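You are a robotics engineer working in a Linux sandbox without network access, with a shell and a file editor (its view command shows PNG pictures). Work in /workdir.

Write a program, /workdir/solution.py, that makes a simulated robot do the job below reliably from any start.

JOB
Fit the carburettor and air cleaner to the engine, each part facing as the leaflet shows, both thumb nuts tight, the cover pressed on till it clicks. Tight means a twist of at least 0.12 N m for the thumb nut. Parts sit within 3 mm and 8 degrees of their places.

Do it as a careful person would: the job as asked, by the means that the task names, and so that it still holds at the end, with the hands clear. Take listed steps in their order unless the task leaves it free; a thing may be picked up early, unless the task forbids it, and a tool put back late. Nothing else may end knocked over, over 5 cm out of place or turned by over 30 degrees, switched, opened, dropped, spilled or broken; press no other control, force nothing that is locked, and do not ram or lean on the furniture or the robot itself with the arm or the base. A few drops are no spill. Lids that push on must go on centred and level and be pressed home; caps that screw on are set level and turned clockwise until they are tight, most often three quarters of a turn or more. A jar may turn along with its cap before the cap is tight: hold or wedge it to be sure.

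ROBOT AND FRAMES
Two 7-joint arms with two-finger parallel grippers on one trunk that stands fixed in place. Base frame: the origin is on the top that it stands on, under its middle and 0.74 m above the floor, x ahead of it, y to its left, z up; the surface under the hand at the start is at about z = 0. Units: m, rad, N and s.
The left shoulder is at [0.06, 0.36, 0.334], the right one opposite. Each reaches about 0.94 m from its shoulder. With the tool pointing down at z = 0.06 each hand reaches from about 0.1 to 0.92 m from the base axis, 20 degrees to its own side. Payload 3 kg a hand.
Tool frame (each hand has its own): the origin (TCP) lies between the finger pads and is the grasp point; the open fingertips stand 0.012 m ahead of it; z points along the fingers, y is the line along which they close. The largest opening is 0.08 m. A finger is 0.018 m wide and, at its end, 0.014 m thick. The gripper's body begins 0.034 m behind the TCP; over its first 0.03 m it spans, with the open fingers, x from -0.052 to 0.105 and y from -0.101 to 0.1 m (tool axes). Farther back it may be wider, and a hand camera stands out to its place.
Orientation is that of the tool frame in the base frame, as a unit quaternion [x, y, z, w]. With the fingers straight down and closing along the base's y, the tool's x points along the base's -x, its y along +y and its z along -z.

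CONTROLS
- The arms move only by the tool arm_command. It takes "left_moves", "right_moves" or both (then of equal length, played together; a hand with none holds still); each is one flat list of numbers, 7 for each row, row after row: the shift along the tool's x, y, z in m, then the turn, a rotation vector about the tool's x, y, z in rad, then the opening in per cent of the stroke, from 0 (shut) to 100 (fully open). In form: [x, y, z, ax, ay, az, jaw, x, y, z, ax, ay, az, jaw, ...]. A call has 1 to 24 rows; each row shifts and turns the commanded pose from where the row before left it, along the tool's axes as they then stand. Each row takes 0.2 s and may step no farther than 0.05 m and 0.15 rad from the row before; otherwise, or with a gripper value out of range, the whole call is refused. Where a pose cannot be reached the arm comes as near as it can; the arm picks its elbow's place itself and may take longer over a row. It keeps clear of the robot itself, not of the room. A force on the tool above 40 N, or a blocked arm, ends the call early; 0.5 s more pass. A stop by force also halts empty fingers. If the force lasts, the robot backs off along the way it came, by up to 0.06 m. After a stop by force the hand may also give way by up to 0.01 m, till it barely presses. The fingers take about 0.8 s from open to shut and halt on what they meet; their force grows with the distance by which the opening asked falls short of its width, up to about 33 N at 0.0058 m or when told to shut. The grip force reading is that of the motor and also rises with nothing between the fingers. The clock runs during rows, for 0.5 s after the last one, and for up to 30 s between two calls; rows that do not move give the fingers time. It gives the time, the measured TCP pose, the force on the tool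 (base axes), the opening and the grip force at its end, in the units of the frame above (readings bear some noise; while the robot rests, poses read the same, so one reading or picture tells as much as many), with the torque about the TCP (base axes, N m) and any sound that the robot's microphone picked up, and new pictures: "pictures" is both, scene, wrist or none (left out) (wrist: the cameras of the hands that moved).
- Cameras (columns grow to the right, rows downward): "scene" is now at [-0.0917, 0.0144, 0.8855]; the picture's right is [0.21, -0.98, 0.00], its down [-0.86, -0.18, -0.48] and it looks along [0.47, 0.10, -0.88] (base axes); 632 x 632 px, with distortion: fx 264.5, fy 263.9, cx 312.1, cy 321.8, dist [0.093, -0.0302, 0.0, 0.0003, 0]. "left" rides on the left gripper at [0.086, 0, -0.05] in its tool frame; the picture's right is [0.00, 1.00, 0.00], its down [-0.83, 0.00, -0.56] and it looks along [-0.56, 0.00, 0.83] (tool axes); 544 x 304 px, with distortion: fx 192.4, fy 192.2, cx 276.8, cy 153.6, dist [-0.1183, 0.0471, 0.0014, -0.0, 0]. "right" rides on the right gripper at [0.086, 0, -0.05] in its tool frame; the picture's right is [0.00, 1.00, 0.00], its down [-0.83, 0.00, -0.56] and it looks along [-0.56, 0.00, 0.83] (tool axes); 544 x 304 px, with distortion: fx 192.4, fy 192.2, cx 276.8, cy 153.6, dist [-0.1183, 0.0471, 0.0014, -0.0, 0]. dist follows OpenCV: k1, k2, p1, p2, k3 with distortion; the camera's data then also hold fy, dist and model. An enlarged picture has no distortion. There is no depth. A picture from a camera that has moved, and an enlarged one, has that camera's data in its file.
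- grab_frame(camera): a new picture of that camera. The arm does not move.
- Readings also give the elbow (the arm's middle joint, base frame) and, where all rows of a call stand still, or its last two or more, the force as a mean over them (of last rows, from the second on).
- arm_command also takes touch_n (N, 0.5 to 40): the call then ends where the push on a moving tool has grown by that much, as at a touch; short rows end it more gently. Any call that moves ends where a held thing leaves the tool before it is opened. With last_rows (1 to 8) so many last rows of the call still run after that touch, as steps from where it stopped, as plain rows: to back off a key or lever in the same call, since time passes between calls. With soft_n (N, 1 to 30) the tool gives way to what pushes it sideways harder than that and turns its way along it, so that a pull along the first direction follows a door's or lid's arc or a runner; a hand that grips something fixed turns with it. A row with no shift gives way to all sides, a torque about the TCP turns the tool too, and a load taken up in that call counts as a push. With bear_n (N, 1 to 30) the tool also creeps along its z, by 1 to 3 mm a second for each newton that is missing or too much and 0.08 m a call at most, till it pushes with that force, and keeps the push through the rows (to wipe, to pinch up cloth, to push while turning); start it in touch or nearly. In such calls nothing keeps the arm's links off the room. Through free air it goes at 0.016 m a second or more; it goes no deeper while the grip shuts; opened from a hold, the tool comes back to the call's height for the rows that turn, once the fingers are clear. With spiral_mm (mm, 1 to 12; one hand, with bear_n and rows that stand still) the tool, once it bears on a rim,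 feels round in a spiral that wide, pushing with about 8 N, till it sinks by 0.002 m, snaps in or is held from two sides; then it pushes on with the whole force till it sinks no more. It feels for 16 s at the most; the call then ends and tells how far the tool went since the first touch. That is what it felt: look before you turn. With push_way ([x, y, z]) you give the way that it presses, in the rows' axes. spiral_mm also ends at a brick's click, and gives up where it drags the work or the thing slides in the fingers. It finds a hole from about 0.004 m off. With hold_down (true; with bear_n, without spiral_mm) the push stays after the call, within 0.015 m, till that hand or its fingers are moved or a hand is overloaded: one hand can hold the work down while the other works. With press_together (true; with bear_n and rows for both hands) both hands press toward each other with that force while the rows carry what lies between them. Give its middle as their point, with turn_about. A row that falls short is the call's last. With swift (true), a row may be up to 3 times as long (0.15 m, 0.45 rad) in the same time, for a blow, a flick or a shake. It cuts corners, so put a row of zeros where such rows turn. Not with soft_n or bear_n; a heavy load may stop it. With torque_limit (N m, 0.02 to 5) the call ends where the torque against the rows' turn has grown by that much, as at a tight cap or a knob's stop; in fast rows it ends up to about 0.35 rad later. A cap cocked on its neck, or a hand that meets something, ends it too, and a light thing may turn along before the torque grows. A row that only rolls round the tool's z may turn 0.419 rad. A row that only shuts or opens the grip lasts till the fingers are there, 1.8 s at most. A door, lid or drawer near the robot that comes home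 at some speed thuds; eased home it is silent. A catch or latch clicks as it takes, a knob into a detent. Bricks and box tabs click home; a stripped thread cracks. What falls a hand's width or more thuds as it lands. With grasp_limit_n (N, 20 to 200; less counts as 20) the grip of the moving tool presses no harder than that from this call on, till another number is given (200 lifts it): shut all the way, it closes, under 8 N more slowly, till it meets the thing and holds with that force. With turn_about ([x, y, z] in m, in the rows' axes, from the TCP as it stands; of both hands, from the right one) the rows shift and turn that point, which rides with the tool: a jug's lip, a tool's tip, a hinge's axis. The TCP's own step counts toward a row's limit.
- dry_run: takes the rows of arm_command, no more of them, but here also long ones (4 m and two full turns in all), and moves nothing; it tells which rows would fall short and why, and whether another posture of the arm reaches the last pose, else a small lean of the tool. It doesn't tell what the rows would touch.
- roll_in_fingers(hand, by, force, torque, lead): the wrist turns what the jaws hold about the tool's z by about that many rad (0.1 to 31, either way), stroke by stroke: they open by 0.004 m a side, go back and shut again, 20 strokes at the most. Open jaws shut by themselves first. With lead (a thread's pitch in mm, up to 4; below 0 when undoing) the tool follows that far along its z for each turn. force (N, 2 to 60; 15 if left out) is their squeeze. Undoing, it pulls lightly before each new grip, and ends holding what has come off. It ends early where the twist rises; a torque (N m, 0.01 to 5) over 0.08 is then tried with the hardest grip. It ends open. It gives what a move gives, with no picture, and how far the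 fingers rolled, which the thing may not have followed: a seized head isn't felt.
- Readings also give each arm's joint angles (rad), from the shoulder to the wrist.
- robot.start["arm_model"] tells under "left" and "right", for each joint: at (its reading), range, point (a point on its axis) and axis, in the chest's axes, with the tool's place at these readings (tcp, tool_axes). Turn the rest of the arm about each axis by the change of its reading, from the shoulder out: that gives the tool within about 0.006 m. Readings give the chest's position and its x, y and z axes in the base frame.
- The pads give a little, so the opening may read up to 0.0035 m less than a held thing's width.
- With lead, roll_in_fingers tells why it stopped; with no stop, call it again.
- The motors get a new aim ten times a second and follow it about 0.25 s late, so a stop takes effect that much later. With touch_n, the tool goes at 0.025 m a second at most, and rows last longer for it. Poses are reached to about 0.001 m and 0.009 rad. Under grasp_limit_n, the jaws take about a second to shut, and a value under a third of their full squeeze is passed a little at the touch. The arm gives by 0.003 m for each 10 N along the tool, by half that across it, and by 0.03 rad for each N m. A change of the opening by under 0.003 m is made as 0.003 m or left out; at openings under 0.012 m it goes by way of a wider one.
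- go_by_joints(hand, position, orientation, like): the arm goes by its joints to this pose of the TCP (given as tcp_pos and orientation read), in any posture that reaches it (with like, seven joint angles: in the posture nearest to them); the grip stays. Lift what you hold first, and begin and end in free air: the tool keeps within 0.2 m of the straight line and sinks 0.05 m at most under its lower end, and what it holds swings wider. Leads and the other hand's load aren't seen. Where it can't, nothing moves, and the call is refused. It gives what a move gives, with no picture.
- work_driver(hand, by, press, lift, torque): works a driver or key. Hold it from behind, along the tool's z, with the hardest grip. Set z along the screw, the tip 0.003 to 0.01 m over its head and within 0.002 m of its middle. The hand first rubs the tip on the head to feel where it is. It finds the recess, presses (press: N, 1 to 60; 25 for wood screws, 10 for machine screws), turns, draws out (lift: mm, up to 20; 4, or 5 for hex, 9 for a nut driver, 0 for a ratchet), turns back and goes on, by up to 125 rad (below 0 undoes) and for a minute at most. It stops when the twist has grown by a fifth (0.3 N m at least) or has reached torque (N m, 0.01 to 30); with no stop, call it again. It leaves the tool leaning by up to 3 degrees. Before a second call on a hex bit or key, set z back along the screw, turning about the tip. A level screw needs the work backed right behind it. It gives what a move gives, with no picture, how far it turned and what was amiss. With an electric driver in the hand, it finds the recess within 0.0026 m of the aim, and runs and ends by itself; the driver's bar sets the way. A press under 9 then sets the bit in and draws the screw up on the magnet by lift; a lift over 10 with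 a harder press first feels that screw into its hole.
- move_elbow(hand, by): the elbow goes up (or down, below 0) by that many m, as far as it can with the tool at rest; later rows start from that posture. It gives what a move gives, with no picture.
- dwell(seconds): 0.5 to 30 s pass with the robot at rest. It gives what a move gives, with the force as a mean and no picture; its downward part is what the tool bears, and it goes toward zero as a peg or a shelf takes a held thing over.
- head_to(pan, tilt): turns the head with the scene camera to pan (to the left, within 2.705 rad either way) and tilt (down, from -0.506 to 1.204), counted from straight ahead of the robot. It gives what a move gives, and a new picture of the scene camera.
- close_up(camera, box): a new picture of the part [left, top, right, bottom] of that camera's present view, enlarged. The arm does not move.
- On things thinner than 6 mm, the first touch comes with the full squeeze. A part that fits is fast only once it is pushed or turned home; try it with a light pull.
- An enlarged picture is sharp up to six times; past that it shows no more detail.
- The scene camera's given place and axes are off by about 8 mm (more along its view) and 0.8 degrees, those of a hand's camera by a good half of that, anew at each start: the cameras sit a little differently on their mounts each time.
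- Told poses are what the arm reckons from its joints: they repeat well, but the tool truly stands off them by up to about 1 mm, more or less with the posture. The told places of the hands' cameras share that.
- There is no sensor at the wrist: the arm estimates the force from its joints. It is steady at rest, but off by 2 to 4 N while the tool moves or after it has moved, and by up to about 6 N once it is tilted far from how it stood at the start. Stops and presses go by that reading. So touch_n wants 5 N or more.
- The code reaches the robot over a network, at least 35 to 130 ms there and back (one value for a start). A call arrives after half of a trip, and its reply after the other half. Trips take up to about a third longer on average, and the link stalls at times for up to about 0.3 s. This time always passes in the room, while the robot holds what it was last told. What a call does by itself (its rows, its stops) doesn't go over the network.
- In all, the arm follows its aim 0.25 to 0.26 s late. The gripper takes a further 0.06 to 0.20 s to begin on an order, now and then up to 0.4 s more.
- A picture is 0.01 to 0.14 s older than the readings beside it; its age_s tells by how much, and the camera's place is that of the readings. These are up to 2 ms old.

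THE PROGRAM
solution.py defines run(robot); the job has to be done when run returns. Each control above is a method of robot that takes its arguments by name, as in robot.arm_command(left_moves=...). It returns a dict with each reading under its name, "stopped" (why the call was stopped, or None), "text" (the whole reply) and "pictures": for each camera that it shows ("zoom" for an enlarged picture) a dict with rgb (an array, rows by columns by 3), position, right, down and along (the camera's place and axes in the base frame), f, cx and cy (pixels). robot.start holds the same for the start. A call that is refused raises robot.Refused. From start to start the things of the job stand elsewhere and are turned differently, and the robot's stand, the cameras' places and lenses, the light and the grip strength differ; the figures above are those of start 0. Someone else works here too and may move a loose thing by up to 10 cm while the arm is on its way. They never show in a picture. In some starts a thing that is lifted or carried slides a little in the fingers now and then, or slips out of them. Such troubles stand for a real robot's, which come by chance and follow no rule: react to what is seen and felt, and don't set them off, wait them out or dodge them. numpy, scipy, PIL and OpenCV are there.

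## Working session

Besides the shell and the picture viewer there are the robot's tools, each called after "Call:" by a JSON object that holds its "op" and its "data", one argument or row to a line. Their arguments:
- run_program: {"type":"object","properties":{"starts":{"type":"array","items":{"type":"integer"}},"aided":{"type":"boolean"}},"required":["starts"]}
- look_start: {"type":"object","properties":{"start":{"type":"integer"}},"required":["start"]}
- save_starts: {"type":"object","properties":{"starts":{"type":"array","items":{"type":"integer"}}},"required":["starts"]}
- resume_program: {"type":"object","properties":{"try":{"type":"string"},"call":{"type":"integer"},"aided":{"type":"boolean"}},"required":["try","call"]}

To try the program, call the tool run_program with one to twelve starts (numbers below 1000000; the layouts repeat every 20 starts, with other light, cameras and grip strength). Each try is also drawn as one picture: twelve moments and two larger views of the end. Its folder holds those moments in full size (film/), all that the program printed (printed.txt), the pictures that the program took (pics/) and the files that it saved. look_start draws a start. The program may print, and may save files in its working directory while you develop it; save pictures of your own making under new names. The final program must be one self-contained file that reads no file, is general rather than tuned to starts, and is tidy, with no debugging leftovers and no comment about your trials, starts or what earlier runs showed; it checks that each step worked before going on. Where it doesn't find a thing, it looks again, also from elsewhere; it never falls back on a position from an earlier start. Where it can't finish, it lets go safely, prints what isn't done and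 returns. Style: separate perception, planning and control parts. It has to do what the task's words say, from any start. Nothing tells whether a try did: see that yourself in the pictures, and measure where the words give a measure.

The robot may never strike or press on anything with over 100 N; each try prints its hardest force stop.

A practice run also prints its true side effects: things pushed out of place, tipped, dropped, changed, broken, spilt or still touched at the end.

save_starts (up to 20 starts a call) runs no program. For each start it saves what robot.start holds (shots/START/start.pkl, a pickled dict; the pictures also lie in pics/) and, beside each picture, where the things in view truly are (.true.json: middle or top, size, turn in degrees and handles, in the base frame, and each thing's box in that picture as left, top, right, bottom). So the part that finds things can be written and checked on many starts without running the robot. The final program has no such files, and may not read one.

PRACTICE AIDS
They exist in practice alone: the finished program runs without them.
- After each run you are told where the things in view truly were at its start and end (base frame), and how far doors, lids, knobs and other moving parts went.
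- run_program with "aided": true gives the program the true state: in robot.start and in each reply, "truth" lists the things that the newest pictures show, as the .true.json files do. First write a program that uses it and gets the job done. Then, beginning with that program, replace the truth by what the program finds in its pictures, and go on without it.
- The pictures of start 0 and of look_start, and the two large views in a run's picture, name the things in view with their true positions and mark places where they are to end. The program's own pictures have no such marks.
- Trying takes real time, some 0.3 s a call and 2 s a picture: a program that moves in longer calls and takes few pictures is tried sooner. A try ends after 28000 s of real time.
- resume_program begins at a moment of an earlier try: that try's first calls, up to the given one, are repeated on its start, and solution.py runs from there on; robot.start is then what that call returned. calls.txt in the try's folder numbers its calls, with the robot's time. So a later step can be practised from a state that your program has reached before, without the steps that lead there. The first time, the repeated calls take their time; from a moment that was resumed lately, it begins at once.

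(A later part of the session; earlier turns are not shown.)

View /workdir/pics/a.png

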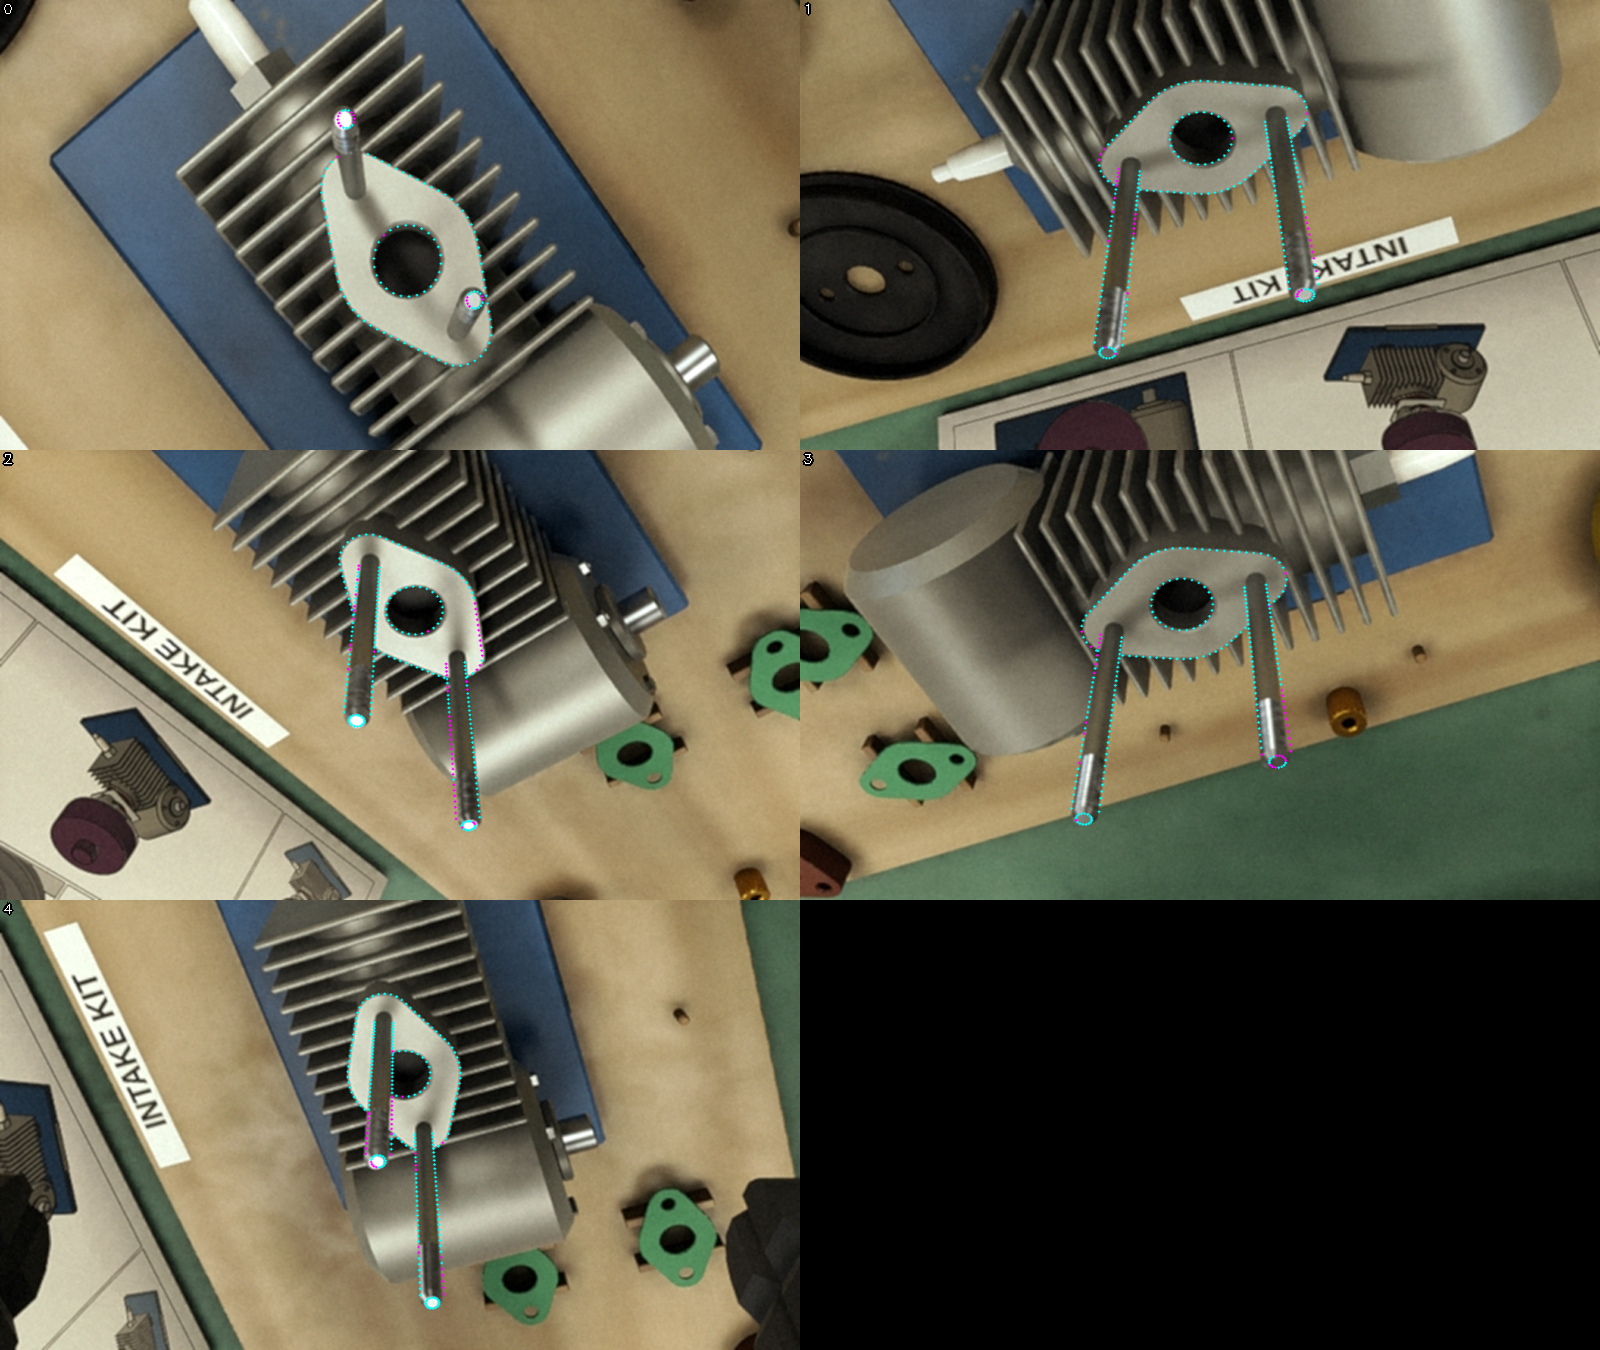

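```bash
cd /workdir && cat dev/build.sh && wc -l src/*.py && cat src/f_job.py
```

```text
#!/bin/bash
# build.sh final | build.sh [extra files]
cd /workdir
if [ "$1" = final ]; then cat src/[a-f]_*.py > solution.py; else cat src/[a-f]_*.py dev/harness.py "$@" > solution.py; fi
python3 -c "import ast;ast.parse(open('/workdir/solution.py').read())" && wc -l solution.py
  167 src/a_geometry.py
  293 src/b_catalogue.py
  381 src/c_perception.py
  396 src/d_planning.py
  160 src/e_control.py
  523 src/f_job.py
 1920 total


# =============================================================================
# The job
# =============================================================================

ATTEMPTS = 24
# Where the hands look over the bench from: ahead of the robot, and aside from the engine.
OVERVIEWS = ((0.365, -0.24), (0.365, 0.24), (0.33, 0.05), (0.33, -0.05), (0.33, 0.42), (0.33, -0.42),
             (0.45, -0.15), (0.45, 0.15))
STROKE_TURN, STROKES = 10 * ROW_ROLL, 18
AMPLE_GRIP = 37         # N: fingers that slide round a nut under this grip twist it by well over 0.12 N m
# Where else to try a part that lands on a rim: along the camera's line of sight, then across it.
PROBES = np.array([(0, 0), (-1.3, 0), (1.3, 0), (0, -1.3), (0, 1.3), (-2.6, 0), (2.6, 0)]) * MM


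class GiveUp(Exception):
    """The job cannot be finished."""


@dataclass
class Load:
    """The part in the working hand."""
    part: Part
    grip: Grip
    hold: np.ndarray        # the tool's pose in the part's frame
    tries: int = 0          # how often it has been offered to the engine


class Job:
    """Works through the leaflet, one hand at a time, and checks each step before the next."""

    def __init__(self, robot):
        self.scene = Scene()
        self.planner = Planner(robot.start, self.scene)
        self.hands = {side: Hand(robot, side) for side in SIDES}
        self.hand = self.hands['right']     # the one at work
        self.way_out = []                   # poses that lead it back up to free air
        self.load = None
        self.calibrated, self.parked, self.done = set(), set(), []

    def run(self):
        self.persist('engine', self.survey)
        for step in LEAFLET:
            self.fit(step)
            self.done.append(step)

    def fit(self, step):
        self.persist(step.shape.name, partial(self.attempt, step))

    def persist(self, name, task):
        """Does the task, and after a setback takes stock and does it again."""
        for attempt in range(ATTEMPTS):
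            try:
                if attempt:
                    self.recover()
                return task()
            except Setback as setback:
                print(f'{name}: {setback}')
        raise GiveUp(f'too many setbacks with the {name}')

    def recover(self):
        """Finds out whether the part is still in the hand, and lifts the hand clear."""
        if self.load:
            self.hand.rest()
            if not self.is_gripping(self.load.grip):
                self.load.part.pose, self.load = None, None
        if not self.load and self.hand.jaws == 0:
            self.hand.open(self.hand.opening + 8 * MM)
        self.withdraw()

    def stand_down(self):
        """Puts down what is in the hand, on the board or else where it is, and lifts the hand clear."""
        for measure in (self.recover, self.set_down, self.let_go, self.withdraw):
            try:
                measure()
            except (Setback, GiveUp, self.hand.robot.Refused) as why:
                print(f'While clearing the hand: {why}.')

    def let_go(self):
        """Lowers the load straight down till it touches something, and leaves it there."""
        if self.load:
            self.way_out = [self.hand.aim]
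            self.hand.feel(shift(z=-self.hand.aim[2, 3]) @ self.hand.aim)
            self.hand.open(self.load.grip.release)
            self.load = None

    # ---- getting about ------------------------------------------------------

    def withdraw(self):
        """Lifts the hand along the way out. If the robot itself is in the way, shifts that for the next try."""
        hand = self.hand
        way = [pose for pose in self.way_out if pose[2, 3] > hand.pose[2, 3]]
        try:
            for stops, speed in ((way[:1], STEADY), (way[1:], FAST)):
                if stops:
                    hand.glide(*stops, speed=speed)
        except Setback:
            if hand.hindered:
                aside = shift(*0.015 * self.planner.outward(hand.pose), 3 * MM)
                self.way_out = [aside @ pose for pose in (hand.aim, *way)]
            raise
        self.way_out = []

    def go(self, hand, pose):
        """Takes a hand to a pose in free air. Returns whether it can get there."""
        joints = self.planner.chains[hand.side].posture(pose)
        return joints is not None and hand.travel(pose, joints)

    def park(self, side):
        if side not in self.parked:
            self.go(self.hands[side], shift(0.3, 0.66 * SIDES[side], 0.38) @ pointing_down(0.9 * SIDES[side]))
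            self.parked.add(side)

    def take_turn(self, side):
        """Puts one hand to work, with the other out of its way."""
        self.withdraw()
        self.park(next(other for other in SIDES if other != side))
        self.parked.discard(side)
        self.hand = self.hands[side]
        if side not in self.calibrated and self.scene.engine is not None:
            self.calibrate()
        return self.hand

    # ---- looking ------------------------------------------------------------

    def overview(self, side, x, y):
        """The whole picture of a hand's camera from high over a place on the bench, or None."""
        hand = self.take_turn(side)
        return hand.look() if self.go(hand, shift(x, y, 0.42) @ pointing_down(0, 0.35)) else None

    def look_at(self, shape, pose, margin):
        return self.hand.look(apply(pose, shape.hull), margin)

    def screens(self):
        """What may hide the engine from the camera, apart from the fingers."""
        return [(self.load.part.shape.solids, self.hand.pose @ inverse(self.load.hold))] if self.load else []

    def survey(self):
        self.find_engine()
        self.scene.bench = self.scene.engine

    def find_engine(self):
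        """Looks for the engine's blue stand from one place after another, and then closely at its flange."""
        scene, shape = self.scene, self.scene.assembly()
        for side, y in (('right', -0.1), ('left', 0.1), ('right', -0.3), ('left', 0.3)):
            view = self.overview(side, 0.365, y)
            for spot in colour_spots(view, 'blue', 0.11, 0.02)[:2] if view else ():
                spot[2] = FLANGE_Z
                if not self.go(self.hand, self.planner.viewpoint(side, spot, 0.34)):
                    continue
                view = self.hand.look(spot, 0.07 + shape.radius)
                sighting = identify(shape, view, spot, 0.07)
                if sighting.sure:
                    flange = match(shape, view, [levelled(sighting.pose, sighting.pose[2, 3])], 0.012, UPRIGHT).pose
                    scene.move_engine(face_engine(self.hand.look(spot, 0.18), levelled(flange, FLANGE_Z)))
                    return self.calibrate()
        raise GiveUp('the engine is not to be seen')

    def calibrate(self):
        """Finds how the camera sits on the hand, from views of the flange from several sides."""
        hand, engine, shape = self.hand, self.scene.engine, self.scene.assembly()
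        target = engine[:3, 3] + (0, 0, STUD_HEIGHT * MM / 2)
        views, flanges = [], []
        for distance, yaw, pitch, angle in ((0.34, 0, 0.35, 12), (0.21, -75, 0, 38), (0.22, 0, -0.1, 32),
                                            (0.21, 105, 0, 38), (0.24, 20, 0.3, 52), (0.26, -40, 0.1, 30),
                                            (0.26, 60, 0.1, 30)):
            if len(views) == 5:
                break
            if self.go(hand, self.planner.viewpoint(hand.side, target, distance, yaw * DEG, pitch, angle * DEG)):
                view = self.look_at(shape, engine, 0.025)
                sighting = match(shape, view, [engine @ turn(z=a) for a in (-0.06, 0, 0.06)], 0.03, UPRIGHT)
                if sighting.sure:
                    views.append(view)
                    flanges.append(sighting.pose)
        if len(views) < 3:
            raise GiveUp(f'the {hand.side} camera does not make out the flange')
        hand.mount, flange = find_mount(shape, views, flanges)
        self.scene.move_engine(nearest_twin(ENGINE, levelled(flange, FLANGE_Z), engine))
        self.calibrated.add(hand.side)

    def search(self):
        """Looks over the bench from one place after another, and then on and against the things
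        that stand there, till all parts are found."""
        scene = self.scene
        for on_top, (x, y) in product((False, True), OVERVIEWS):
            missing = [part for part in scene.parts if part.pose is None]
            if not missing:
                return
            view = self.overview('left' if y > 0 else 'right', x, scene.bench[1, 3] + y)
            if view:
                view.balance(scene.bench)
                self.hand.cast = view.cast
                for part in sorted(missing, key=lambda part: -part.shape.radius):
                    self.seek(part, self.planner.haunts(part.shape, view, on_top))

    def seek(self, part, spots):
        """Zooms in on the spots till one of them is the part."""
        shape, scene = part.shape, self.scene
        kin = [other for other in scene.stack() + scene.loose() if other.shape is shape]
        slack, merit = 0.008 + shape.radius / 2, 0.0
        for spot in spots:
            view = self.hand.look(spot, shape.radius + slack)
            sighting = identify(shape, view, spot, slack)
            middle = apply(sighting.pose, shape.middle[None])
            known = any(np.linalg.norm(other.middle - middle) < 0.014 for other in kin)
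            if sighting.sure and sighting.merit > merit and not known and not view.hides(middle):
                part.pose, merit = lift_onto_bench(shape, view, sighting.pose, scene.bench), sighting.merit
            if merit > 0.95:
                return

    def sight_engine(self):
        """Measures again where the engine stands."""
        shape, engine = self.scene.assembly(), self.scene.engine
        sighting = match(shape, self.look_at(shape, engine, 0.008), [engine], 0.008, STANDING, self.screens())
        if sighting.support < 0.55:
            self.set_down()
            self.find_engine()
            raise Setback('the engine was not where it had been')
        trust = 0.4 if is_near(sighting.pose, engine, 1.5 * MM, 2 * DEG) else 1.0
        self.scene.move_engine(levelled(between(engine, sighting.pose, trust), FLANGE_Z))

    def sight_load(self):
        """Measures how the part sits in the fingers."""
        load, shape = self.load, self.load.part.shape
        pose = self.hand.pose @ inverse(load.hold)
        view = self.look_at(shape, pose, 0.008)
        swung = [self.hand.pose @ turn(y=angle * DEG) @ inverse(load.hold)
                 for angle in (0, -8, 8, -18, 18, -32, 32)]
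        sighting = better(refine(shape, [view], pose), match(shape, view, [pose], 0.004))
        if sighting.support < 0.8:
            sighting = better(sighting, match(shape, view, swung, 0.012), 0.1)
        if not sighting.sure:
            load.tries += 1
            raise Setback('it is not in the fingers as it should be')
        seen = nearest_twin(shape, end_for_end(shape, view, sighting.pose), pose)
        if is_near(seen, pose, 1.2 * MM, 2.5 * DEG):
            seen = refine(shape, [view], pose, CLAMPED).pose
        load.hold = inverse(seen) @ self.hand.pose
        if not is_near(seen, pose, 6 * MM, 8 * DEG):
            raise Setback('it has shifted in the fingers')

    def sight_seated(self, part):
        """The pose of a part on the engine, or None if it is not seen there."""
        shape, seat = part.shape, self.scene.seat(part.step)
        screens = [(self.scene.assembly(part).solids, self.scene.engine)]
        guesses = [shift(z=rise * MM) @ seat for rise in (0, 6, 12, 20, 30, 40, 50)]
        for yaw in (None, -50, 50):
            if yaw is None or self.go(self.hand, self.planner.viewpoint(
                    self.hand.side, part.middle, 0.17 + shape.radius, yaw * DEG, 0, 40 * DEG)):
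                view = self.hand.look(apply(np.array(guesses)[[0, 2]], shape.hull).reshape(-1, 3), 0.008)
                sighting = better(*(refine(shape, [view], guess, SLIDING, screens) for guess in guesses[:2]), 0.03)
                if sighting.support < 0.8:
                    sighting = better(sighting, match(shape, view, guesses, 0.004, SLIDING, screens), 0.03)
                if sighting.sure and sighting.colour > 0.15:
                    return sighting.pose
        return None

    # ---- the steps ----------------------------------------------------------

    def attempt(self, step):
        """Carries a step on from wherever it stands: find, fetch, insert, check, and make fast."""
        if self.load and self.load.part.shape is not step.shape:
            self.set_down()
        if not self.load:
            self.search()
        spare = [part for part in self.scene.parts if part.shape is step.shape and part.step in (None, step)]
        part = self.load.part if self.load else min(spare, key=lambda part: (not part.step, part.pose is None))
        if not part.step:
            if not self.load:
                self.fetch(part, step)
            self.insert(step)
        pose = self.sight_seated(part)
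        if pose is None:
            part.step = part.pose = None
            raise Setback('it is not on the engine')
        if step.shape is NUT:
            self.tighten(part, pose)
        elif not is_near(pose, self.scene.seat(step), 2.5 * MM, 6 * DEG) or not self.has_caught(part):
            self.push_home(part)

    def has_caught(self, part):
        """Whether the part has been heard to click, if it is one that must."""
        return part.shape is not COVER or self.hand.clicked

    def fetch(self, part, step):
        """Picks the part up for the engine. Where it lies too awkwardly, lays it or a neighbour out afresh."""
        if part.pose is None:
            raise GiveUp(f'the {part.shape.name} is not to be found')
        if self.take(part, self.planner.to_engine(step)):
            return
        for moved in (part, *self.scene.neighbours(part)):
            if any(self.take(moved, errand) for errand in self.planner.to_board(moved)):
                self.set_down()
                self.inspect(moved)
                raise Setback(f'the {moved.shape.name} had to be laid out afresh')
        part.misses = []
        self.inspect(part)
        raise Setback('there is no way to take hold of it')

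    def take(self, part, errand):
        """Picks the part up in a way that suits the errand. Returns whether there is one."""
        for fetch in self.planner.transfers(part, errand):
            if self.approach(part, fetch):
                self.pick(part, fetch)
                return True
        return False

    def inspect(self, part):
        """Takes a close look at a loose part."""
        hand = self.take_turn('left' if part.pose[1, 3] > self.scene.bench[1, 3] else 'right')
        middle, part.pose = part.middle, None
        for pitch in (0.1, 0.35, 0.6):
            if self.go(hand, self.planner.viewpoint(hand.side, middle, 0.33, 0, pitch)):
                view = hand.look(middle, part.shape.radius + 0.025)
                sighting = identify(part.shape, view, middle, 0.025)
                if sighting.sure:
                    part.pose = lift_onto_bench(part.shape, view, sighting.pose, self.scene.bench)
                return

    def approach(self, part, fetch):
        """Takes the hand to the top of the way down. Returns whether the arm can go all of it."""
        hand = self.take_turn(fetch.side)
        grasp = part.pose @ fetch.hold
        return hand.travel(fetch.gate, fetch.joints) and hand.can_follow(
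            [grasp @ shift(z=-HOVER), grasp @ shift(z=5 * MM)])

    def close_in(self, part, fetch):
        """Brings the hand down over the part in two stages, with a look after each. Returns the grasp."""
        hand, shape, planned, views = self.hand, part.shape, part.pose, []
        for back, move in ((HOVER, partial(hand.glide, speed=FAST)), (NEAR, partial(self.descend, force=NUDGE))):
            self.way_out.insert(0, hand.aim)
            move(part.pose @ fetch.hold @ shift(z=-back))
            views.append(self.look_at(shape, part.pose, 0.015))
            sighting = track(shape, views[-1], part.pose, 0.012)
            if not sighting.sure:
                part.pose = None
                raise Setback('it is no longer where it was')
            if len(views) > 1:
                joint = better(*(refine(shape, views, pose) for pose in (sighting.pose, part.pose)))
                sighting = better(settle(shape, views, joint), sighting, 0.15)
            seen = lift_onto_bench(shape, views[-1], sighting.pose, self.scene.bench)
            part.pose = nearest_twin(shape, seen, planned)
            clear = self.planner.clear_hold(part, fetch.grip, fetch.ideal)
            if not clear or not is_near(part.pose, planned, 0.015, 12 * DEG):
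                raise Setback('it lies otherwise than it seemed')
        return part.pose @ clear[0]

    def pick(self, part, fetch):
        """Goes down from the gate, grips the part and lifts it."""
        hand, grip = self.hand, fetch.grip
        hand.jaws, hand.clicked, hand.dropped = grip.opening, False, False
        part.misses.append(part.pose @ fetch.hold)
        grasp = self.close_in(part, fetch)
        hand.glide(grasp @ shift(z=-0.8 * NEAR), speed=SLOW)
        if grip.bottoms:
            self.descend(grasp, speed=CREEP, beyond=5 * MM)
            hand.glide(shift(z=-2 * MM) @ hand.aim, speed=CREEP)
        else:
            self.descend(grasp)
        # The fingers centre the part between them.
        hold = inverse(part.pose) @ hand.pose @ shift(y=(inverse(hand.pose) @ grasp)[1, 3])
        hand.shut(part.shape.squeeze)
        if not self.is_gripping(grip):
            raise Setback('the fingers did not close on it')
        self.load, part.misses = Load(part, grip, hold), []
        self.way_out.insert(0, shift(z=12 * MM) @ hand.aim)
        self.withdraw()

    def descend(self, target, force=TOUCH, speed=SLOW, beyond=0.0):
        """Feels the empty hand down to the target. A touch on the way puts the loose parts in doubt."""
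        self.hand.feel(target @ shift(z=beyond), force, speed)
        if (inverse(target) @ self.hand.pose)[2, 3] > -2.5 * MM:
            return
        if not self.hand.stopped:
            raise Setback('the arm fell short')
        for part in self.scene.loose():
            part.pose = None
        raise Setback('the fingers touched something on the way down')

    def is_gripping(self, grip):
        """Whether the jaws stand at the part's width, and nothing has left them."""
        return not self.hand.dropped and -5 < self.hand.opening / MM - grip.width < 2.5

    def deliver(self, errand):
        """Takes the load to the top of the way down to its goal. Returns that way, or None."""
        hand, load = self.hand, self.load
        delivery = self.planner.delivery(hand.side, load.part, load.grip, load.hold, errand)
        if delivery and hand.travel(delivery.gate, delivery.joints) and hand.can_follow(
                [shift(z=delivery.drop) @ delivery.goal @ load.hold]):
            return delivery
        return None

    def set_down(self):
        """Puts the load on a free spot of the board."""
        hand, load = self.hand, self.load
        if not load:
            return
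        self.withdraw()
        delivery = next(filter(None, map(self.deliver, self.planner.to_board(load.part))), None)
        if not delivery:
            raise GiveUp(f'there is no room to put the {load.part.shape.name} down')
        tool = shift(z=delivery.drop) @ delivery.goal @ load.hold
        self.way_out = [shift(z=HOVER) @ tool, delivery.gate]
        hand.glide(self.way_out[0], shift(z=NEAR) @ tool)
        hand.feel(shift(z=-3 * MM) @ tool)
        hand.open(load.grip.release)
        load.part.pose, self.load = delivery.goal, None
        load.part.layings += 1
        self.withdraw()

    def insert(self, step):
        """Lines the load up over the engine, lowers it to its seat and lets go; the cover is pressed on."""
        hand, scene, load = self.hand, self.scene, self.load
        part = load.part
        delivery = load.tries < 2 and self.deliver(self.planner.to_engine(step))
        if not delivery:
            self.set_down()
            raise Setback('it needs a fresh grip')
        self.sight_load()
        self.sight_engine()
        goal = nearest_twin(part.shape, scene.seat(step), delivery.goal)
        entry = shift(z=scene.top() + ENTRY - goal[2, 3]) @ goal
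        self.way_out = [shift(z=rise) @ entry @ load.hold for rise in (0.03, GATE)]
        hand.glide(self.way_out[0], shift(z=0.004) @ entry @ load.hold)
        load.tries += 1
        if not self.lower(step, goal, entry[2, 3], delivery.drop):
            raise Setback('it does not find its place')
        if part.shape is COVER:
            hand.feel(shift(z=-0.025) @ hand.aim, PRESS, CREEP)
        hand.open(load.grip.release)
        self.load, part.step, part.pose = None, step, scene.seat(step)
        self.withdraw()

    def lower(self, step, goal, height, drop):
        """Lowers the load from a height, a little aside after each miss. Returns whether it went on."""
        hand, load, shape = self.hand, self.load, step.shape
        guided = FLANGE_Z + step.guided * MM
        for probe in PROBES:
            self.sight_load()
            aside = frame(turn(z=heading(hand.pose))[:3, :2] @ probe) @ goal
            above = shift(z=height - goal[2, 3]) @ aside @ load.hold
            hand.glide(above, speed=SLOW)
            bottom = goal[2, 3] + drop - (0 if drop else 3 * MM)
            hand.feel(shift(z=max(bottom - height, -ENTRY - 5 * MM)) @ above, NUDGE, CREEP)
            if shape.fold:      # where one hole misses its stud, the part swings in the fingers
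                self.sight_load()
            if not hand.stopped:
                hand.feel(shift(z=bottom - height) @ above, NUDGE)
            level = (hand.pose @ inverse(load.hold) @ frame(shape.middle))[2, 3] - shape.height / 2
            if not hand.stopped or level < guided or not self.is_gripping(load.grip):
                return True
            height = min(height, level + ENTRY)
            hand.glide(shift(z=height - level) @ hand.aim, speed=SLOW)
        return False

    def push_home(self, part):
        """Pushes a part on the engine down with the shut fingers, and feels whether it is seated."""
        hand, way = self.hand, self.planner.push(self.hand.side, part)
        if not way or not hand.travel(way.gate, way.joints):
            raise Setback('it is out of reach for a push')
        hand.open(0.0)
        above = shift(z=way.gate[2, 3] - way.goal[2, 3]) @ way.goal
        self.way_out = [above]
        hand.glide(above)
        hand.feel(shift(z=-0.02) @ way.goal, PRESS if part.shape is COVER else NUDGE)
        if hand.pose[2, 3] > way.goal[2, 3] + 1 * MM or not self.has_caught(part):
            raise Setback('it will not go home')
        self.withdraw()

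    def straddle(self, nut, seat):
        """Sets the open fingers round a nut on its stud, wound back for a stroke. Returns the nut's pose."""
        hand, chain = self.hand, self.planner.chains[self.hand.side]
        reach = seat[:2, 3] - chain.shoulder[:2]
        tool = frame(seat[:3, 3] + (0, 0, NUT.height + 2 * MM)) @ pointing_down(np.arctan2(reach[1], reach[0]))
        gate = shift(z=0.07) @ tool
        if not self.go(hand, gate):
            raise Setback('the nut is out of reach')
        hand.jaws = NUT.grips[0].release + 2 * MM
        self.way_out = [gate]
        hand.glide(shift(z=0.025) @ tool)
        nut = match(NUT, self.look_at(NUT, nut, 0.008), [levelled(nut, nut[2, 3])], 0.003, LEVEL).pose
        tool[:2, 3] = (nut[:2, 3] + seat[:2, 3]) / 2
        hand.glide(shift(z=0.022) @ tool, speed=SLOW)
        self.descend(tool)
        middle = (chain.low[6] + chain.high[6]) / 2
        hand.roll((middle - hand.joints[6]) * chain.roll_sense - STROKE_TURN / 2)
        return nut

    def tighten(self, part, nut):
        """Turns a nut clockwise with the hardest grip, watching it sink, till it sits and will turn no more."""
        seat = self.scene.seat(part.step)
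        nut = self.straddle(nut, seat)
        sighting = match(NUT, self.look_at(NUT, nut, 0.008), [nut], 0.004, HEIGHT_KNOWN)
        heights = []
        while sighting.sure and len(heights) < STROKES:
            self.hand.stroke(STROKE_TURN, 1.0 * MM)
            sighting = refine(NUT, [self.look_at(NUT, sighting.pose, 0.008)], sighting.pose, SCREWING)
            heights.append(sighting.pose[2, 3] - seat[2, 3])
            # A free nut sinks by 2 mm in three strokes. Round a seated one the fingers slide at their full twist.
            stalled = len(heights) > 3 and heights[-4] - heights[-1] < 0.6 * MM
            if sighting.sure and stalled and heights[-1] < 3.5 * MM:
                return self.cinch()
        raise Setback('it is not seen to run down')

    def cinch(self):
        """Gives a seated nut its last strokes: the weaker the grip, the more, as each gains it a little."""
        for _ in range(int(np.clip(AMPLE_GRIP - self.hand.strength(), 0, 8))):
            self.hand.stroke(STROKE_TURN, 1.0 * MM)
        self.withdraw()


def run(robot):
    """Does the job, or leaves things safe and tells what is still to do."""
    job = Job(robot)
    try:
        job.run()
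    except (GiveUp, Setback, robot.Refused) as why:
        job.stand_down()
        left = ', '.join(step.shape.name for step in LEAFLET[len(job.done):])
        print(f'Stopped: {why}. Not fitted: {left}.')
    else:
        print('The carburettor and the air cleaner are fitted.')
```

```bash
cd /workdir && cat src/b_catalogue.py | sed -n 1,293p
```

```text
# =============================================================================
# Catalogue: the kit, the leaflet's steps, the bench and the hand
# =============================================================================

STUD_X = 22.0               # the studs stand this far either side of the bore
STUD_HEIGHT = 71.5          # above the flange
FLANGE_Z = 0.098            # height of the engine's flange, m
BOARD_Z = 0.010             # height of the kit board's top, m
STUDS = (STUD_X, -STUD_X)
ON_SIDE, UPSIDE_DOWN = turn(x=np.pi / 2), turn(x=np.pi)


@dataclass(frozen=True)
class Grip:
    """Where the pads meet a part, in the part's frame."""
    point: tuple            # midway between the pads, mm
    angle: float            # of the closing line from the part's y axis, degrees
    width: float            # mm
    bite: float = 5.0       # how far the fingertips go past the point, mm
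    margin: float = 8.0     # gap on each side while the fingers come down, mm
    rise: float = 3.0       # how much higher it may be taken where things are in the way, mm
    bottoms: bool = False   # whether the fingertips go on down till they touch
    roll: float = 0.0       # of the closing line out of the part's level, degrees
    swing: float = 180.0    # the largest pitch of the hand at which it holds, degrees
    spare: bool = False     # whether it will only do for laying the part out afresh
    cost: float = 0.0

    @property
    def opening(self):
        return min((self.width + 2 * self.margin) * MM, STROKE)

    @property
    def release(self):
        return (self.width + 2 * min(self.margin, 4)) * MM


@dataclass(eq=False)
class Shape:
    """A part in its own frame: origin under its middle, z up, x along the studs."""
    name: str
    colours: list           # colours of the palette, each with points whose image shows it
    height: float
    edges: list             # crisp curves
    solids: list
    shafts: list = field(default_factory=list)      # upright cylinders: x, radius, low, high
    fold: int = 0           # symmetry about z; 0 for a round part
    grips: list = field(default_factory=list)
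    pitches: tuple = (0, 12, -12, 22, 32)           # of the hand about the closing line, degrees
    rests: tuple = ()       # the other ways up in which it can lie
    layings: tuple = (0, 28)                        # leans at which it may be laid down, the best first
    two_sided: bool = False
    proof: float = 0.6      # the share of its edges that a sighting has to bear out
    squeeze: float = 20.0   # limit of the grip force, N

    def __post_init__(self):
        self.edges = np.vstack(self.edges)
        self.height *= MM
        self.middle = np.array([0, 0, self.height / 2])
        self.radius = np.hypot(*self.edges[:, :2].T).max()
        self.turned_over = shift(z=self.height) @ UPSIDE_DOWN
        self.hull = np.vstack([self.edges[::3, :3], self.edges[::3, :3] * [1, 1, 0]])


def twins(shape, count=8, flipped=False):
    """The motions that leave the shape as it is; flipped includes turning it over."""
    count = shape.fold or count
    turns = [turn(z=2 * np.pi * k / count) for k in range(count)]
    if flipped and shape.two_sided:
        turns += [shape.turned_over @ twin for twin in turns]
    return turns


def nearest_twin(shape, pose, wanted):
    """Of the poses that look the same, the one that is turned most like the wanted one."""
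    return max((pose @ twin for twin in twins(shape, 180, flipped=True)),
               key=lambda twin: np.sum(twin[:3, :3] * wanted[:3, :3]))


def lozenge(z, inset=0.0):
    """The outline that the flange, the gaskets and the insulator share."""
    return outline(z, [(0, 0, 19 - inset), (STUD_X, 0, 9 - inset), (-STUD_X, 0, 9 - inset)])


def lozenge_solid(low, high):
    return prism(low, high, 19, (STUD_X, 0), taper=10 / STUD_X)


def plate(z, xs, ys, radius):
    return outline(z, [(x - np.sign(x) * radius, y - np.sign(y) * radius, radius)
                       for x in xs for y in ys])


def holes(z, bore, stud):
    """The rims of the bore and of the two stud holes, from their radii."""
    return [circle(z, bore), circle(z, stud, STUD_X), circle(z, stud, -STUD_X)]


def edge_grips(point, angle, width, cost=0.0):
    """The grips of a sheet by its edges: with room under it, and off a bare top."""
    return [Grip(point, angle, width, cost=cost),
            Grip(point, angle, width, bite=-0.75, bottoms=True, swing=23, cost=cost + 2)]


def ring_of_points(z, radius, x=0.0, y=0.0):
    return circle(z, radius, spacing=1e3)[:, :3] + np.array([x, y, 0]) * MM


# The engine's frame lies on its flange: x toward the spark plug, y away from the crankshaft.
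ENGINE = Shape(
    'engine', [('steel', ring_of_points(0, 14))], 0, fold=2,
    edges=[lozenge(0, 0.15), circle(-0.6, 8.8), *(circle(STUD_HEIGHT, 1.7, x) for x in STUDS)],
    shafts=[(x, 3, 3, STUD_HEIGHT - 1.5) for x in STUDS],
    solids=[lozenge_solid(-10, 0), *(prism(0, STUD_HEIGHT - 1.3, 3, at=(x, 0)) for x in STUDS)])
ENGINE_BODY = [
    *(prism(0, STUD_HEIGHT, 3, at=(x, 0)) for x in STUDS), lozenge_solid(-10, 0),
    block((-40, 60), (-35, 35), (-88, -10)),        # cylinder
    block((-108, -35), (-42, 42), (-88, -6)),       # crankcase
    block((-80, -60), (-65, 0), (-55, -31)),        # crankshaft
    block((60, 103), (-10, 10), (-55, -30)),        # spark plug
    block((-110, 100), (-65, 65), (-88, -76))]      # stand
BARE_STAND = np.vstack([ring_of_points(-76, 3, 76, y) for y in (-28, 28)])
BENCH = [
    block((-900, 900), (-400, 500), (-200, -98)),   # table
    block((-410, 410), (-150, 150), (-200, -88))]   # kit board
RAILS = [block((x + side - 2.3, x + side + 2.3), (y - half, y + half), (-88, -79))     # for the flat parts
         for x, y, half in ((-175, -85, 22), (-175, -5, 22), (-365, -75, 26)) for side in (-14.3, 14.3)]
PEGS = [prism(-88, -80, 2.5, at=(x, -113)) for x in (-60, 60)]                          # for the nuts
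BOARD_TOP = np.array([(x, y, -88) for x in range(-390, 391, 20) for y in range(-130, 131, 20)]) * MM
LECTERN = [block((-295, 265), (-3, 200), (-50, 330))]       # it carries the leaflet
LECTERN_PLACE = shift(0, 0.163, -FLANGE_Z) @ turn(x=-36 * DEG)

GASKET = Shape(
    'gasket', [('mint', ring_of_points(1.5, 14))], 1.5, fold=2, two_sided=True,
    edges=[sheet(lozenge(1.5, 0.05), holes(1.5, 9, 3.55), 0.9)],
    solids=[lozenge_solid(0, 1.5)],
    grips=[*(grip for angle, width, cost in ((0, 38, 0), (27, 38, 3), (-27, 38, 3), (90, 62, 3.5))
             for grip in edge_grips((0, 0, 0.75), angle, width, cost)),
           # Taken aslant off a bare top, it turns till its sides lie along the pads.
           *(Grip((0, 0, 0.75), angle, 38, bite=-0.75, margin=abs(angle) / 3.8, bottoms=True, swing=15,
                  spare=True, cost=5) for angle in (45, -45, 62, -62))],
    pitches=(0, 12, 22))

INSULATOR = Shape(
    'insulator block', [('brown', ring_of_points(8, 14))], 16, fold=2, two_sided=True, squeeze=200,
    edges=[lozenge(15.7), lozenge(0.3), *holes(16, 9.6, 4.1), *holes(0, 9.6, 4.1)],
    solids=[lozenge_solid(0, 16)],
    grips=[Grip((0, 0, 10), angle, width, rise=7.5, cost=cost) for angle, width, cost in (
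        (0, 38, 0), (27, 38, 0.1), (-27, 38, 0.1), (90, 62, 0.3), (77, 61, 1), (-77, 61, 1))])

BAFFLE = Shape(
    'baffle plate', [('steel', ring_of_points(1.5, 15))], 1.5, fold=1,
    edges=[*(sheet(plate(z, (-33.9, 33.9), (-29.6, 26.8), 5), holes(z, 9, 3.5), thickness)
             for z, thickness in ((1.5, 0.8), (0, -0.8))),
           curve([(-28.8, 27, 2), (-28.8, 27, 24.3), (28.8, 27, 24.3), (28.8, 27, 2)], closed=False)],
    solids=[block((-34, 34), (-29.5, 27), (0, 1.5), 5), block((-28.5, 28.5), (26.5, 29), (0, 23.5))],
    grips=[*edge_grips((0, 0, 0.75), 90, 68), Grip((0, 27.8, 18), 0, 1.5, margin=7, cost=1.2),
           Grip((0, 14, 0.75), 90, 68, spare=True)],
    pitches=(0, 12, -12, 22, -22, 32, -32), rests=(turn(x=158.5 * DEG),), layings=(0, 30, 70, 158.5))

CARBURETTOR = Shape(
    'carburettor', [('steel', ring_of_points(34, 13)), ('red', ring_of_points(21, 2, y=-28)),
                    ('yellow', np.linspace((-14, 19, 28.5), (14, 19, 28.5), 9) * MM)],
    34, fold=1, squeeze=200,
    edges=[plate(34, (-28.9, 28.9), (-15.9, 15.9), 5.4), *holes(34, 9.6, 4.2)],
    solids=[block((-29, 29), (-16, 16), (0, 34), 5.4), block((-19, 19), (-21, 19.5), (4, 30)),
            prism(9, 25, 8, at=(0, -26)), block((-38, 34), (-10, 10), (4, 22))],
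    grips=[Grip((0, 0, 29), 90, 58), *(Grip((0, 0, 29), angle, 62, spare=True, cost=1) for angle in (68, 112)),
           Grip((0, 0, 32.5), 0, 32, bite=1.5, rise=0, swing=0, spare=True, cost=2)],
    pitches=(0, 12, -12, 22, 32, 42))

BASE = Shape(
    'filter base', [('black', ring_of_points(4, 45))], 14, fold=2, proof=0.55, squeeze=200,
    edges=[sheet(circle(3.3, 61, spacing=5), holes(3.3, 8.9, 3.45), 2.2),
           circle(7, 33, spacing=4), circle(7, 34.8, spacing=4),
           circle(12.7, 54.5, spacing=5), circle(12.7, 56.4, spacing=5)],
    solids=[prism(0, 3.5, 60.8), prism(0, 7.2, 35, wall=2), prism(0, 12.9, 56.8, wall=2.4)],
    grips=[*(Grip((0, 0, 7), angle, 70, bite=1.8, margin=2.8, rise=0, bottoms=True, swing=0, cost=2)
             for angle in (90, 45, 0, -45)),
           *(Grip((-55.6 * np.sin(angle * DEG), 55.6 * np.cos(angle * DEG), 10), angle, 3,
                  bite=4, margin=3.2, rise=1.5) for angle in (90, 45, 0, -45))],
    pitches=(0, 12))

# The nut is knurled from its top down, and plain at its foot.
NUT = Shape(
    'thumb nut', [('yellow', np.vstack([ring_of_points(z, 6) for z in (8.5, 17)]))], 17,
    rests=(ON_SIDE,), layings=(0, 28, 90, 120, 180), proof=0.8, squeeze=200,
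    edges=[circle(16.7, 7.9, spacing=1.3), circle(17, 4.1), circle(0.3, 7.9, spacing=1.3), circle(0, 4.1)],
    shafts=[(0, 8, 1, 16)], solids=[prism(0, 17, 7.9)],
    grips=[Grip((0, 0, 12), 0, 16, margin=6), Grip((0, 0, 5), 0, 16, margin=6, cost=1),
           *(Grip((0, 0, 8.5), angle, width, margin=6, roll=90, swing=23, spare=True, cost=cost)
             for angle, width, cost in ((0, 17, 1), (25, 20, 3), (-25, 20, 3), (65, 20, 3), (-65, 20, 3)))])
NUT_BANDS = ((1.5, 2.5, 3.5), (12.5, 13.5, 14.5))       # heights in the plain band and in the knurling

ELEMENT = Shape(
    'filter element', [('orange', ring_of_points(32, 41))], 32, two_sided=True,
    edges=[circle(z, radius, spacing=4) for z in (0, 32) for radius in (36, 46)],
    solids=[prism(0, 32, 46, wall=10)],
    grips=[Grip((0, 41, 26), 0, 10, margin=6)])

SLEEVE = Shape(
    'pre-filter sleeve', [('yellow', ring_of_points(28, 50))], 30, two_sided=True,
    edges=[circle(z, radius, spacing=4) for z in (0.5, 29.5) for radius in (47, 53.5)],
    solids=[prism(0, 30, 53.5, wall=6.5)],
    grips=[Grip((0, 50.2, 26), 0, 6.5, bite=4, margin=6)])

COVER = Shape(
    'filter cover', [('purple', ring_of_points(38, 35))], 56, squeeze=200,
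    edges=[circle(0, 61, spacing=4), circle(36.3, 60.3, spacing=4), circle(56.5, 15.9)],
    shafts=[(0, 61, 2, 34), (0, 17.5, 43, 55)],
    solids=[prism(0, 36.5, 61), prism(0, 41, 40), prism(0, 54.5, 17.5)],
    grips=[Grip((0, 0, 50), 0, 35)], pitches=(0, 12, 22, 32))


@dataclass(frozen=True)
class Step:
    """A step of the leaflet. Levels are those of a part's underside above the flange."""
    shape: Shape
    level: float            # when it is seated
    guided: float           # from here down it can no longer miss its place
    x: float = 0.0

    @property
    def seat(self):
        return shift(self.x * MM, 0, self.level * MM)


LEAFLET = [
    Step(GASKET, 0, 62),
    Step(INSULATOR, 1.5, 58),
    Step(BAFFLE, 17.5, 62),
    Step(GASKET, 19, 62),
    Step(CARBURETTOR, 20.5, 55),
    Step(BASE, 54.5, 63),
    Step(NUT, 58.5, 67.5, x=STUD_X),
    Step(NUT, 58.5, 67.5, x=-STUD_X),
    Step(ELEMENT, 58.5, 60.5),
    Step(SLEEVE, 58.5, 80),
    Step(COVER, 58.5, 68),
]


@lru_cache(maxsize=None)
def assembly(steps):
    """The engine's flange and studs with the parts of these steps on them, as one shape."""
    edges, solids, shafts, colours = [ENGINE.edges], list(ENGINE.solids), list(ENGINE.shafts), ENGINE.colours
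    for step in steps:
        x, _, z = offset = step.seat[:3, 3]
        if step.shape is BASE:      # it hides all that is under it
            edges = [part[part[:, 2] > z] for part in edges]
        edges.append(step.shape.edges + np.r_[offset, np.zeros(4)])
        solids += [np.add(solid, [z, z, 0, 0, 0, x, 0, 0, 0]) for solid in step.shape.solids]
        shafts += [np.add(shaft, [step.x, 0, step.level, step.level]) for shaft in step.shape.shafts]
        colours = [(colour, points + offset) for colour, points in step.shape.colours]
    return Shape('engine', colours, 0, edges, solids, shafts, fold=1 if len(steps) > 2 else 2)


# The shades of everything on the bench, as red, green and blue.
PALETTE = {
    'wood': [(157, 133, 95)], 'mat': [(79, 98, 78)], 'blue': [(51, 62, 80)], 'mint': [(80, 130, 86)],
    'brown': [(85, 45, 30)], 'steel': [(170, 165, 152)], 'black': [(42, 38, 35)], 'purple': [(100, 61, 79)],
    'yellow': [(203, 174, 42), (170, 128, 38), (100, 68, 16)], 'orange': [(195, 75, 40)], 'red': [(195, 50, 41)],
}

# The hand, in its tool frame.
CAMERA_MOUNT = frame((0.0862, 0, -0.0505), (turn(y=-34.16 * DEG) @ turn(z=np.pi / 2))[:3, :3])
FINGERTIP = 0.012
STROKE = 0.08
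HOUSING = ((-19, 19), (-102, 102), (-59, -34))      # the part of the gripper that the camera sees
HAND_BOXES = [                                      # x, y, z and the spacing of points on them
    ((-17, 17), (-48, 48), (-59, -34), 4),          # between the fingers
    ((-19, 19), (48, 102), (-59, -34), 13), ((-19, 19), (-102, -48), (-59, -34), 13),
    ((-22, 22), (-102, 102), (-110, -59), 11),
    ((-52, -30), (-35, 35), (-85, -43), 12),        # connector
    ((22, 75), (-15, 15), (-83, -60), 15),          # camera bracket
    ((75, 108), (-15, 15), (-83, -47), 12),         # camera
    ((-50, 50), (-50, 90), (-230, -110), 25)]       # wrist


def finger_boxes(opening):
    """The x, y and z ranges of the boxes that make up the fingers."""
    inner = opening / MM / 2
    steps = ((14, (-6, 12)), (20, (-16, -6)), (26, (-34, -16)))
    return [((-9, 9), (side * inner, side * (inner + thick)), zs)
            for side in (1, -1) for thick, zs in steps]


@lru_cache(maxsize=None)
def hand_points(opening):
    """Points all over the hand, to check what it would touch."""
    return np.vstack([*(box_surface(*box, 4.5) for box in finger_boxes(opening)),
                      *(box_surface(*box) for box in HAND_BOXES)])
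```

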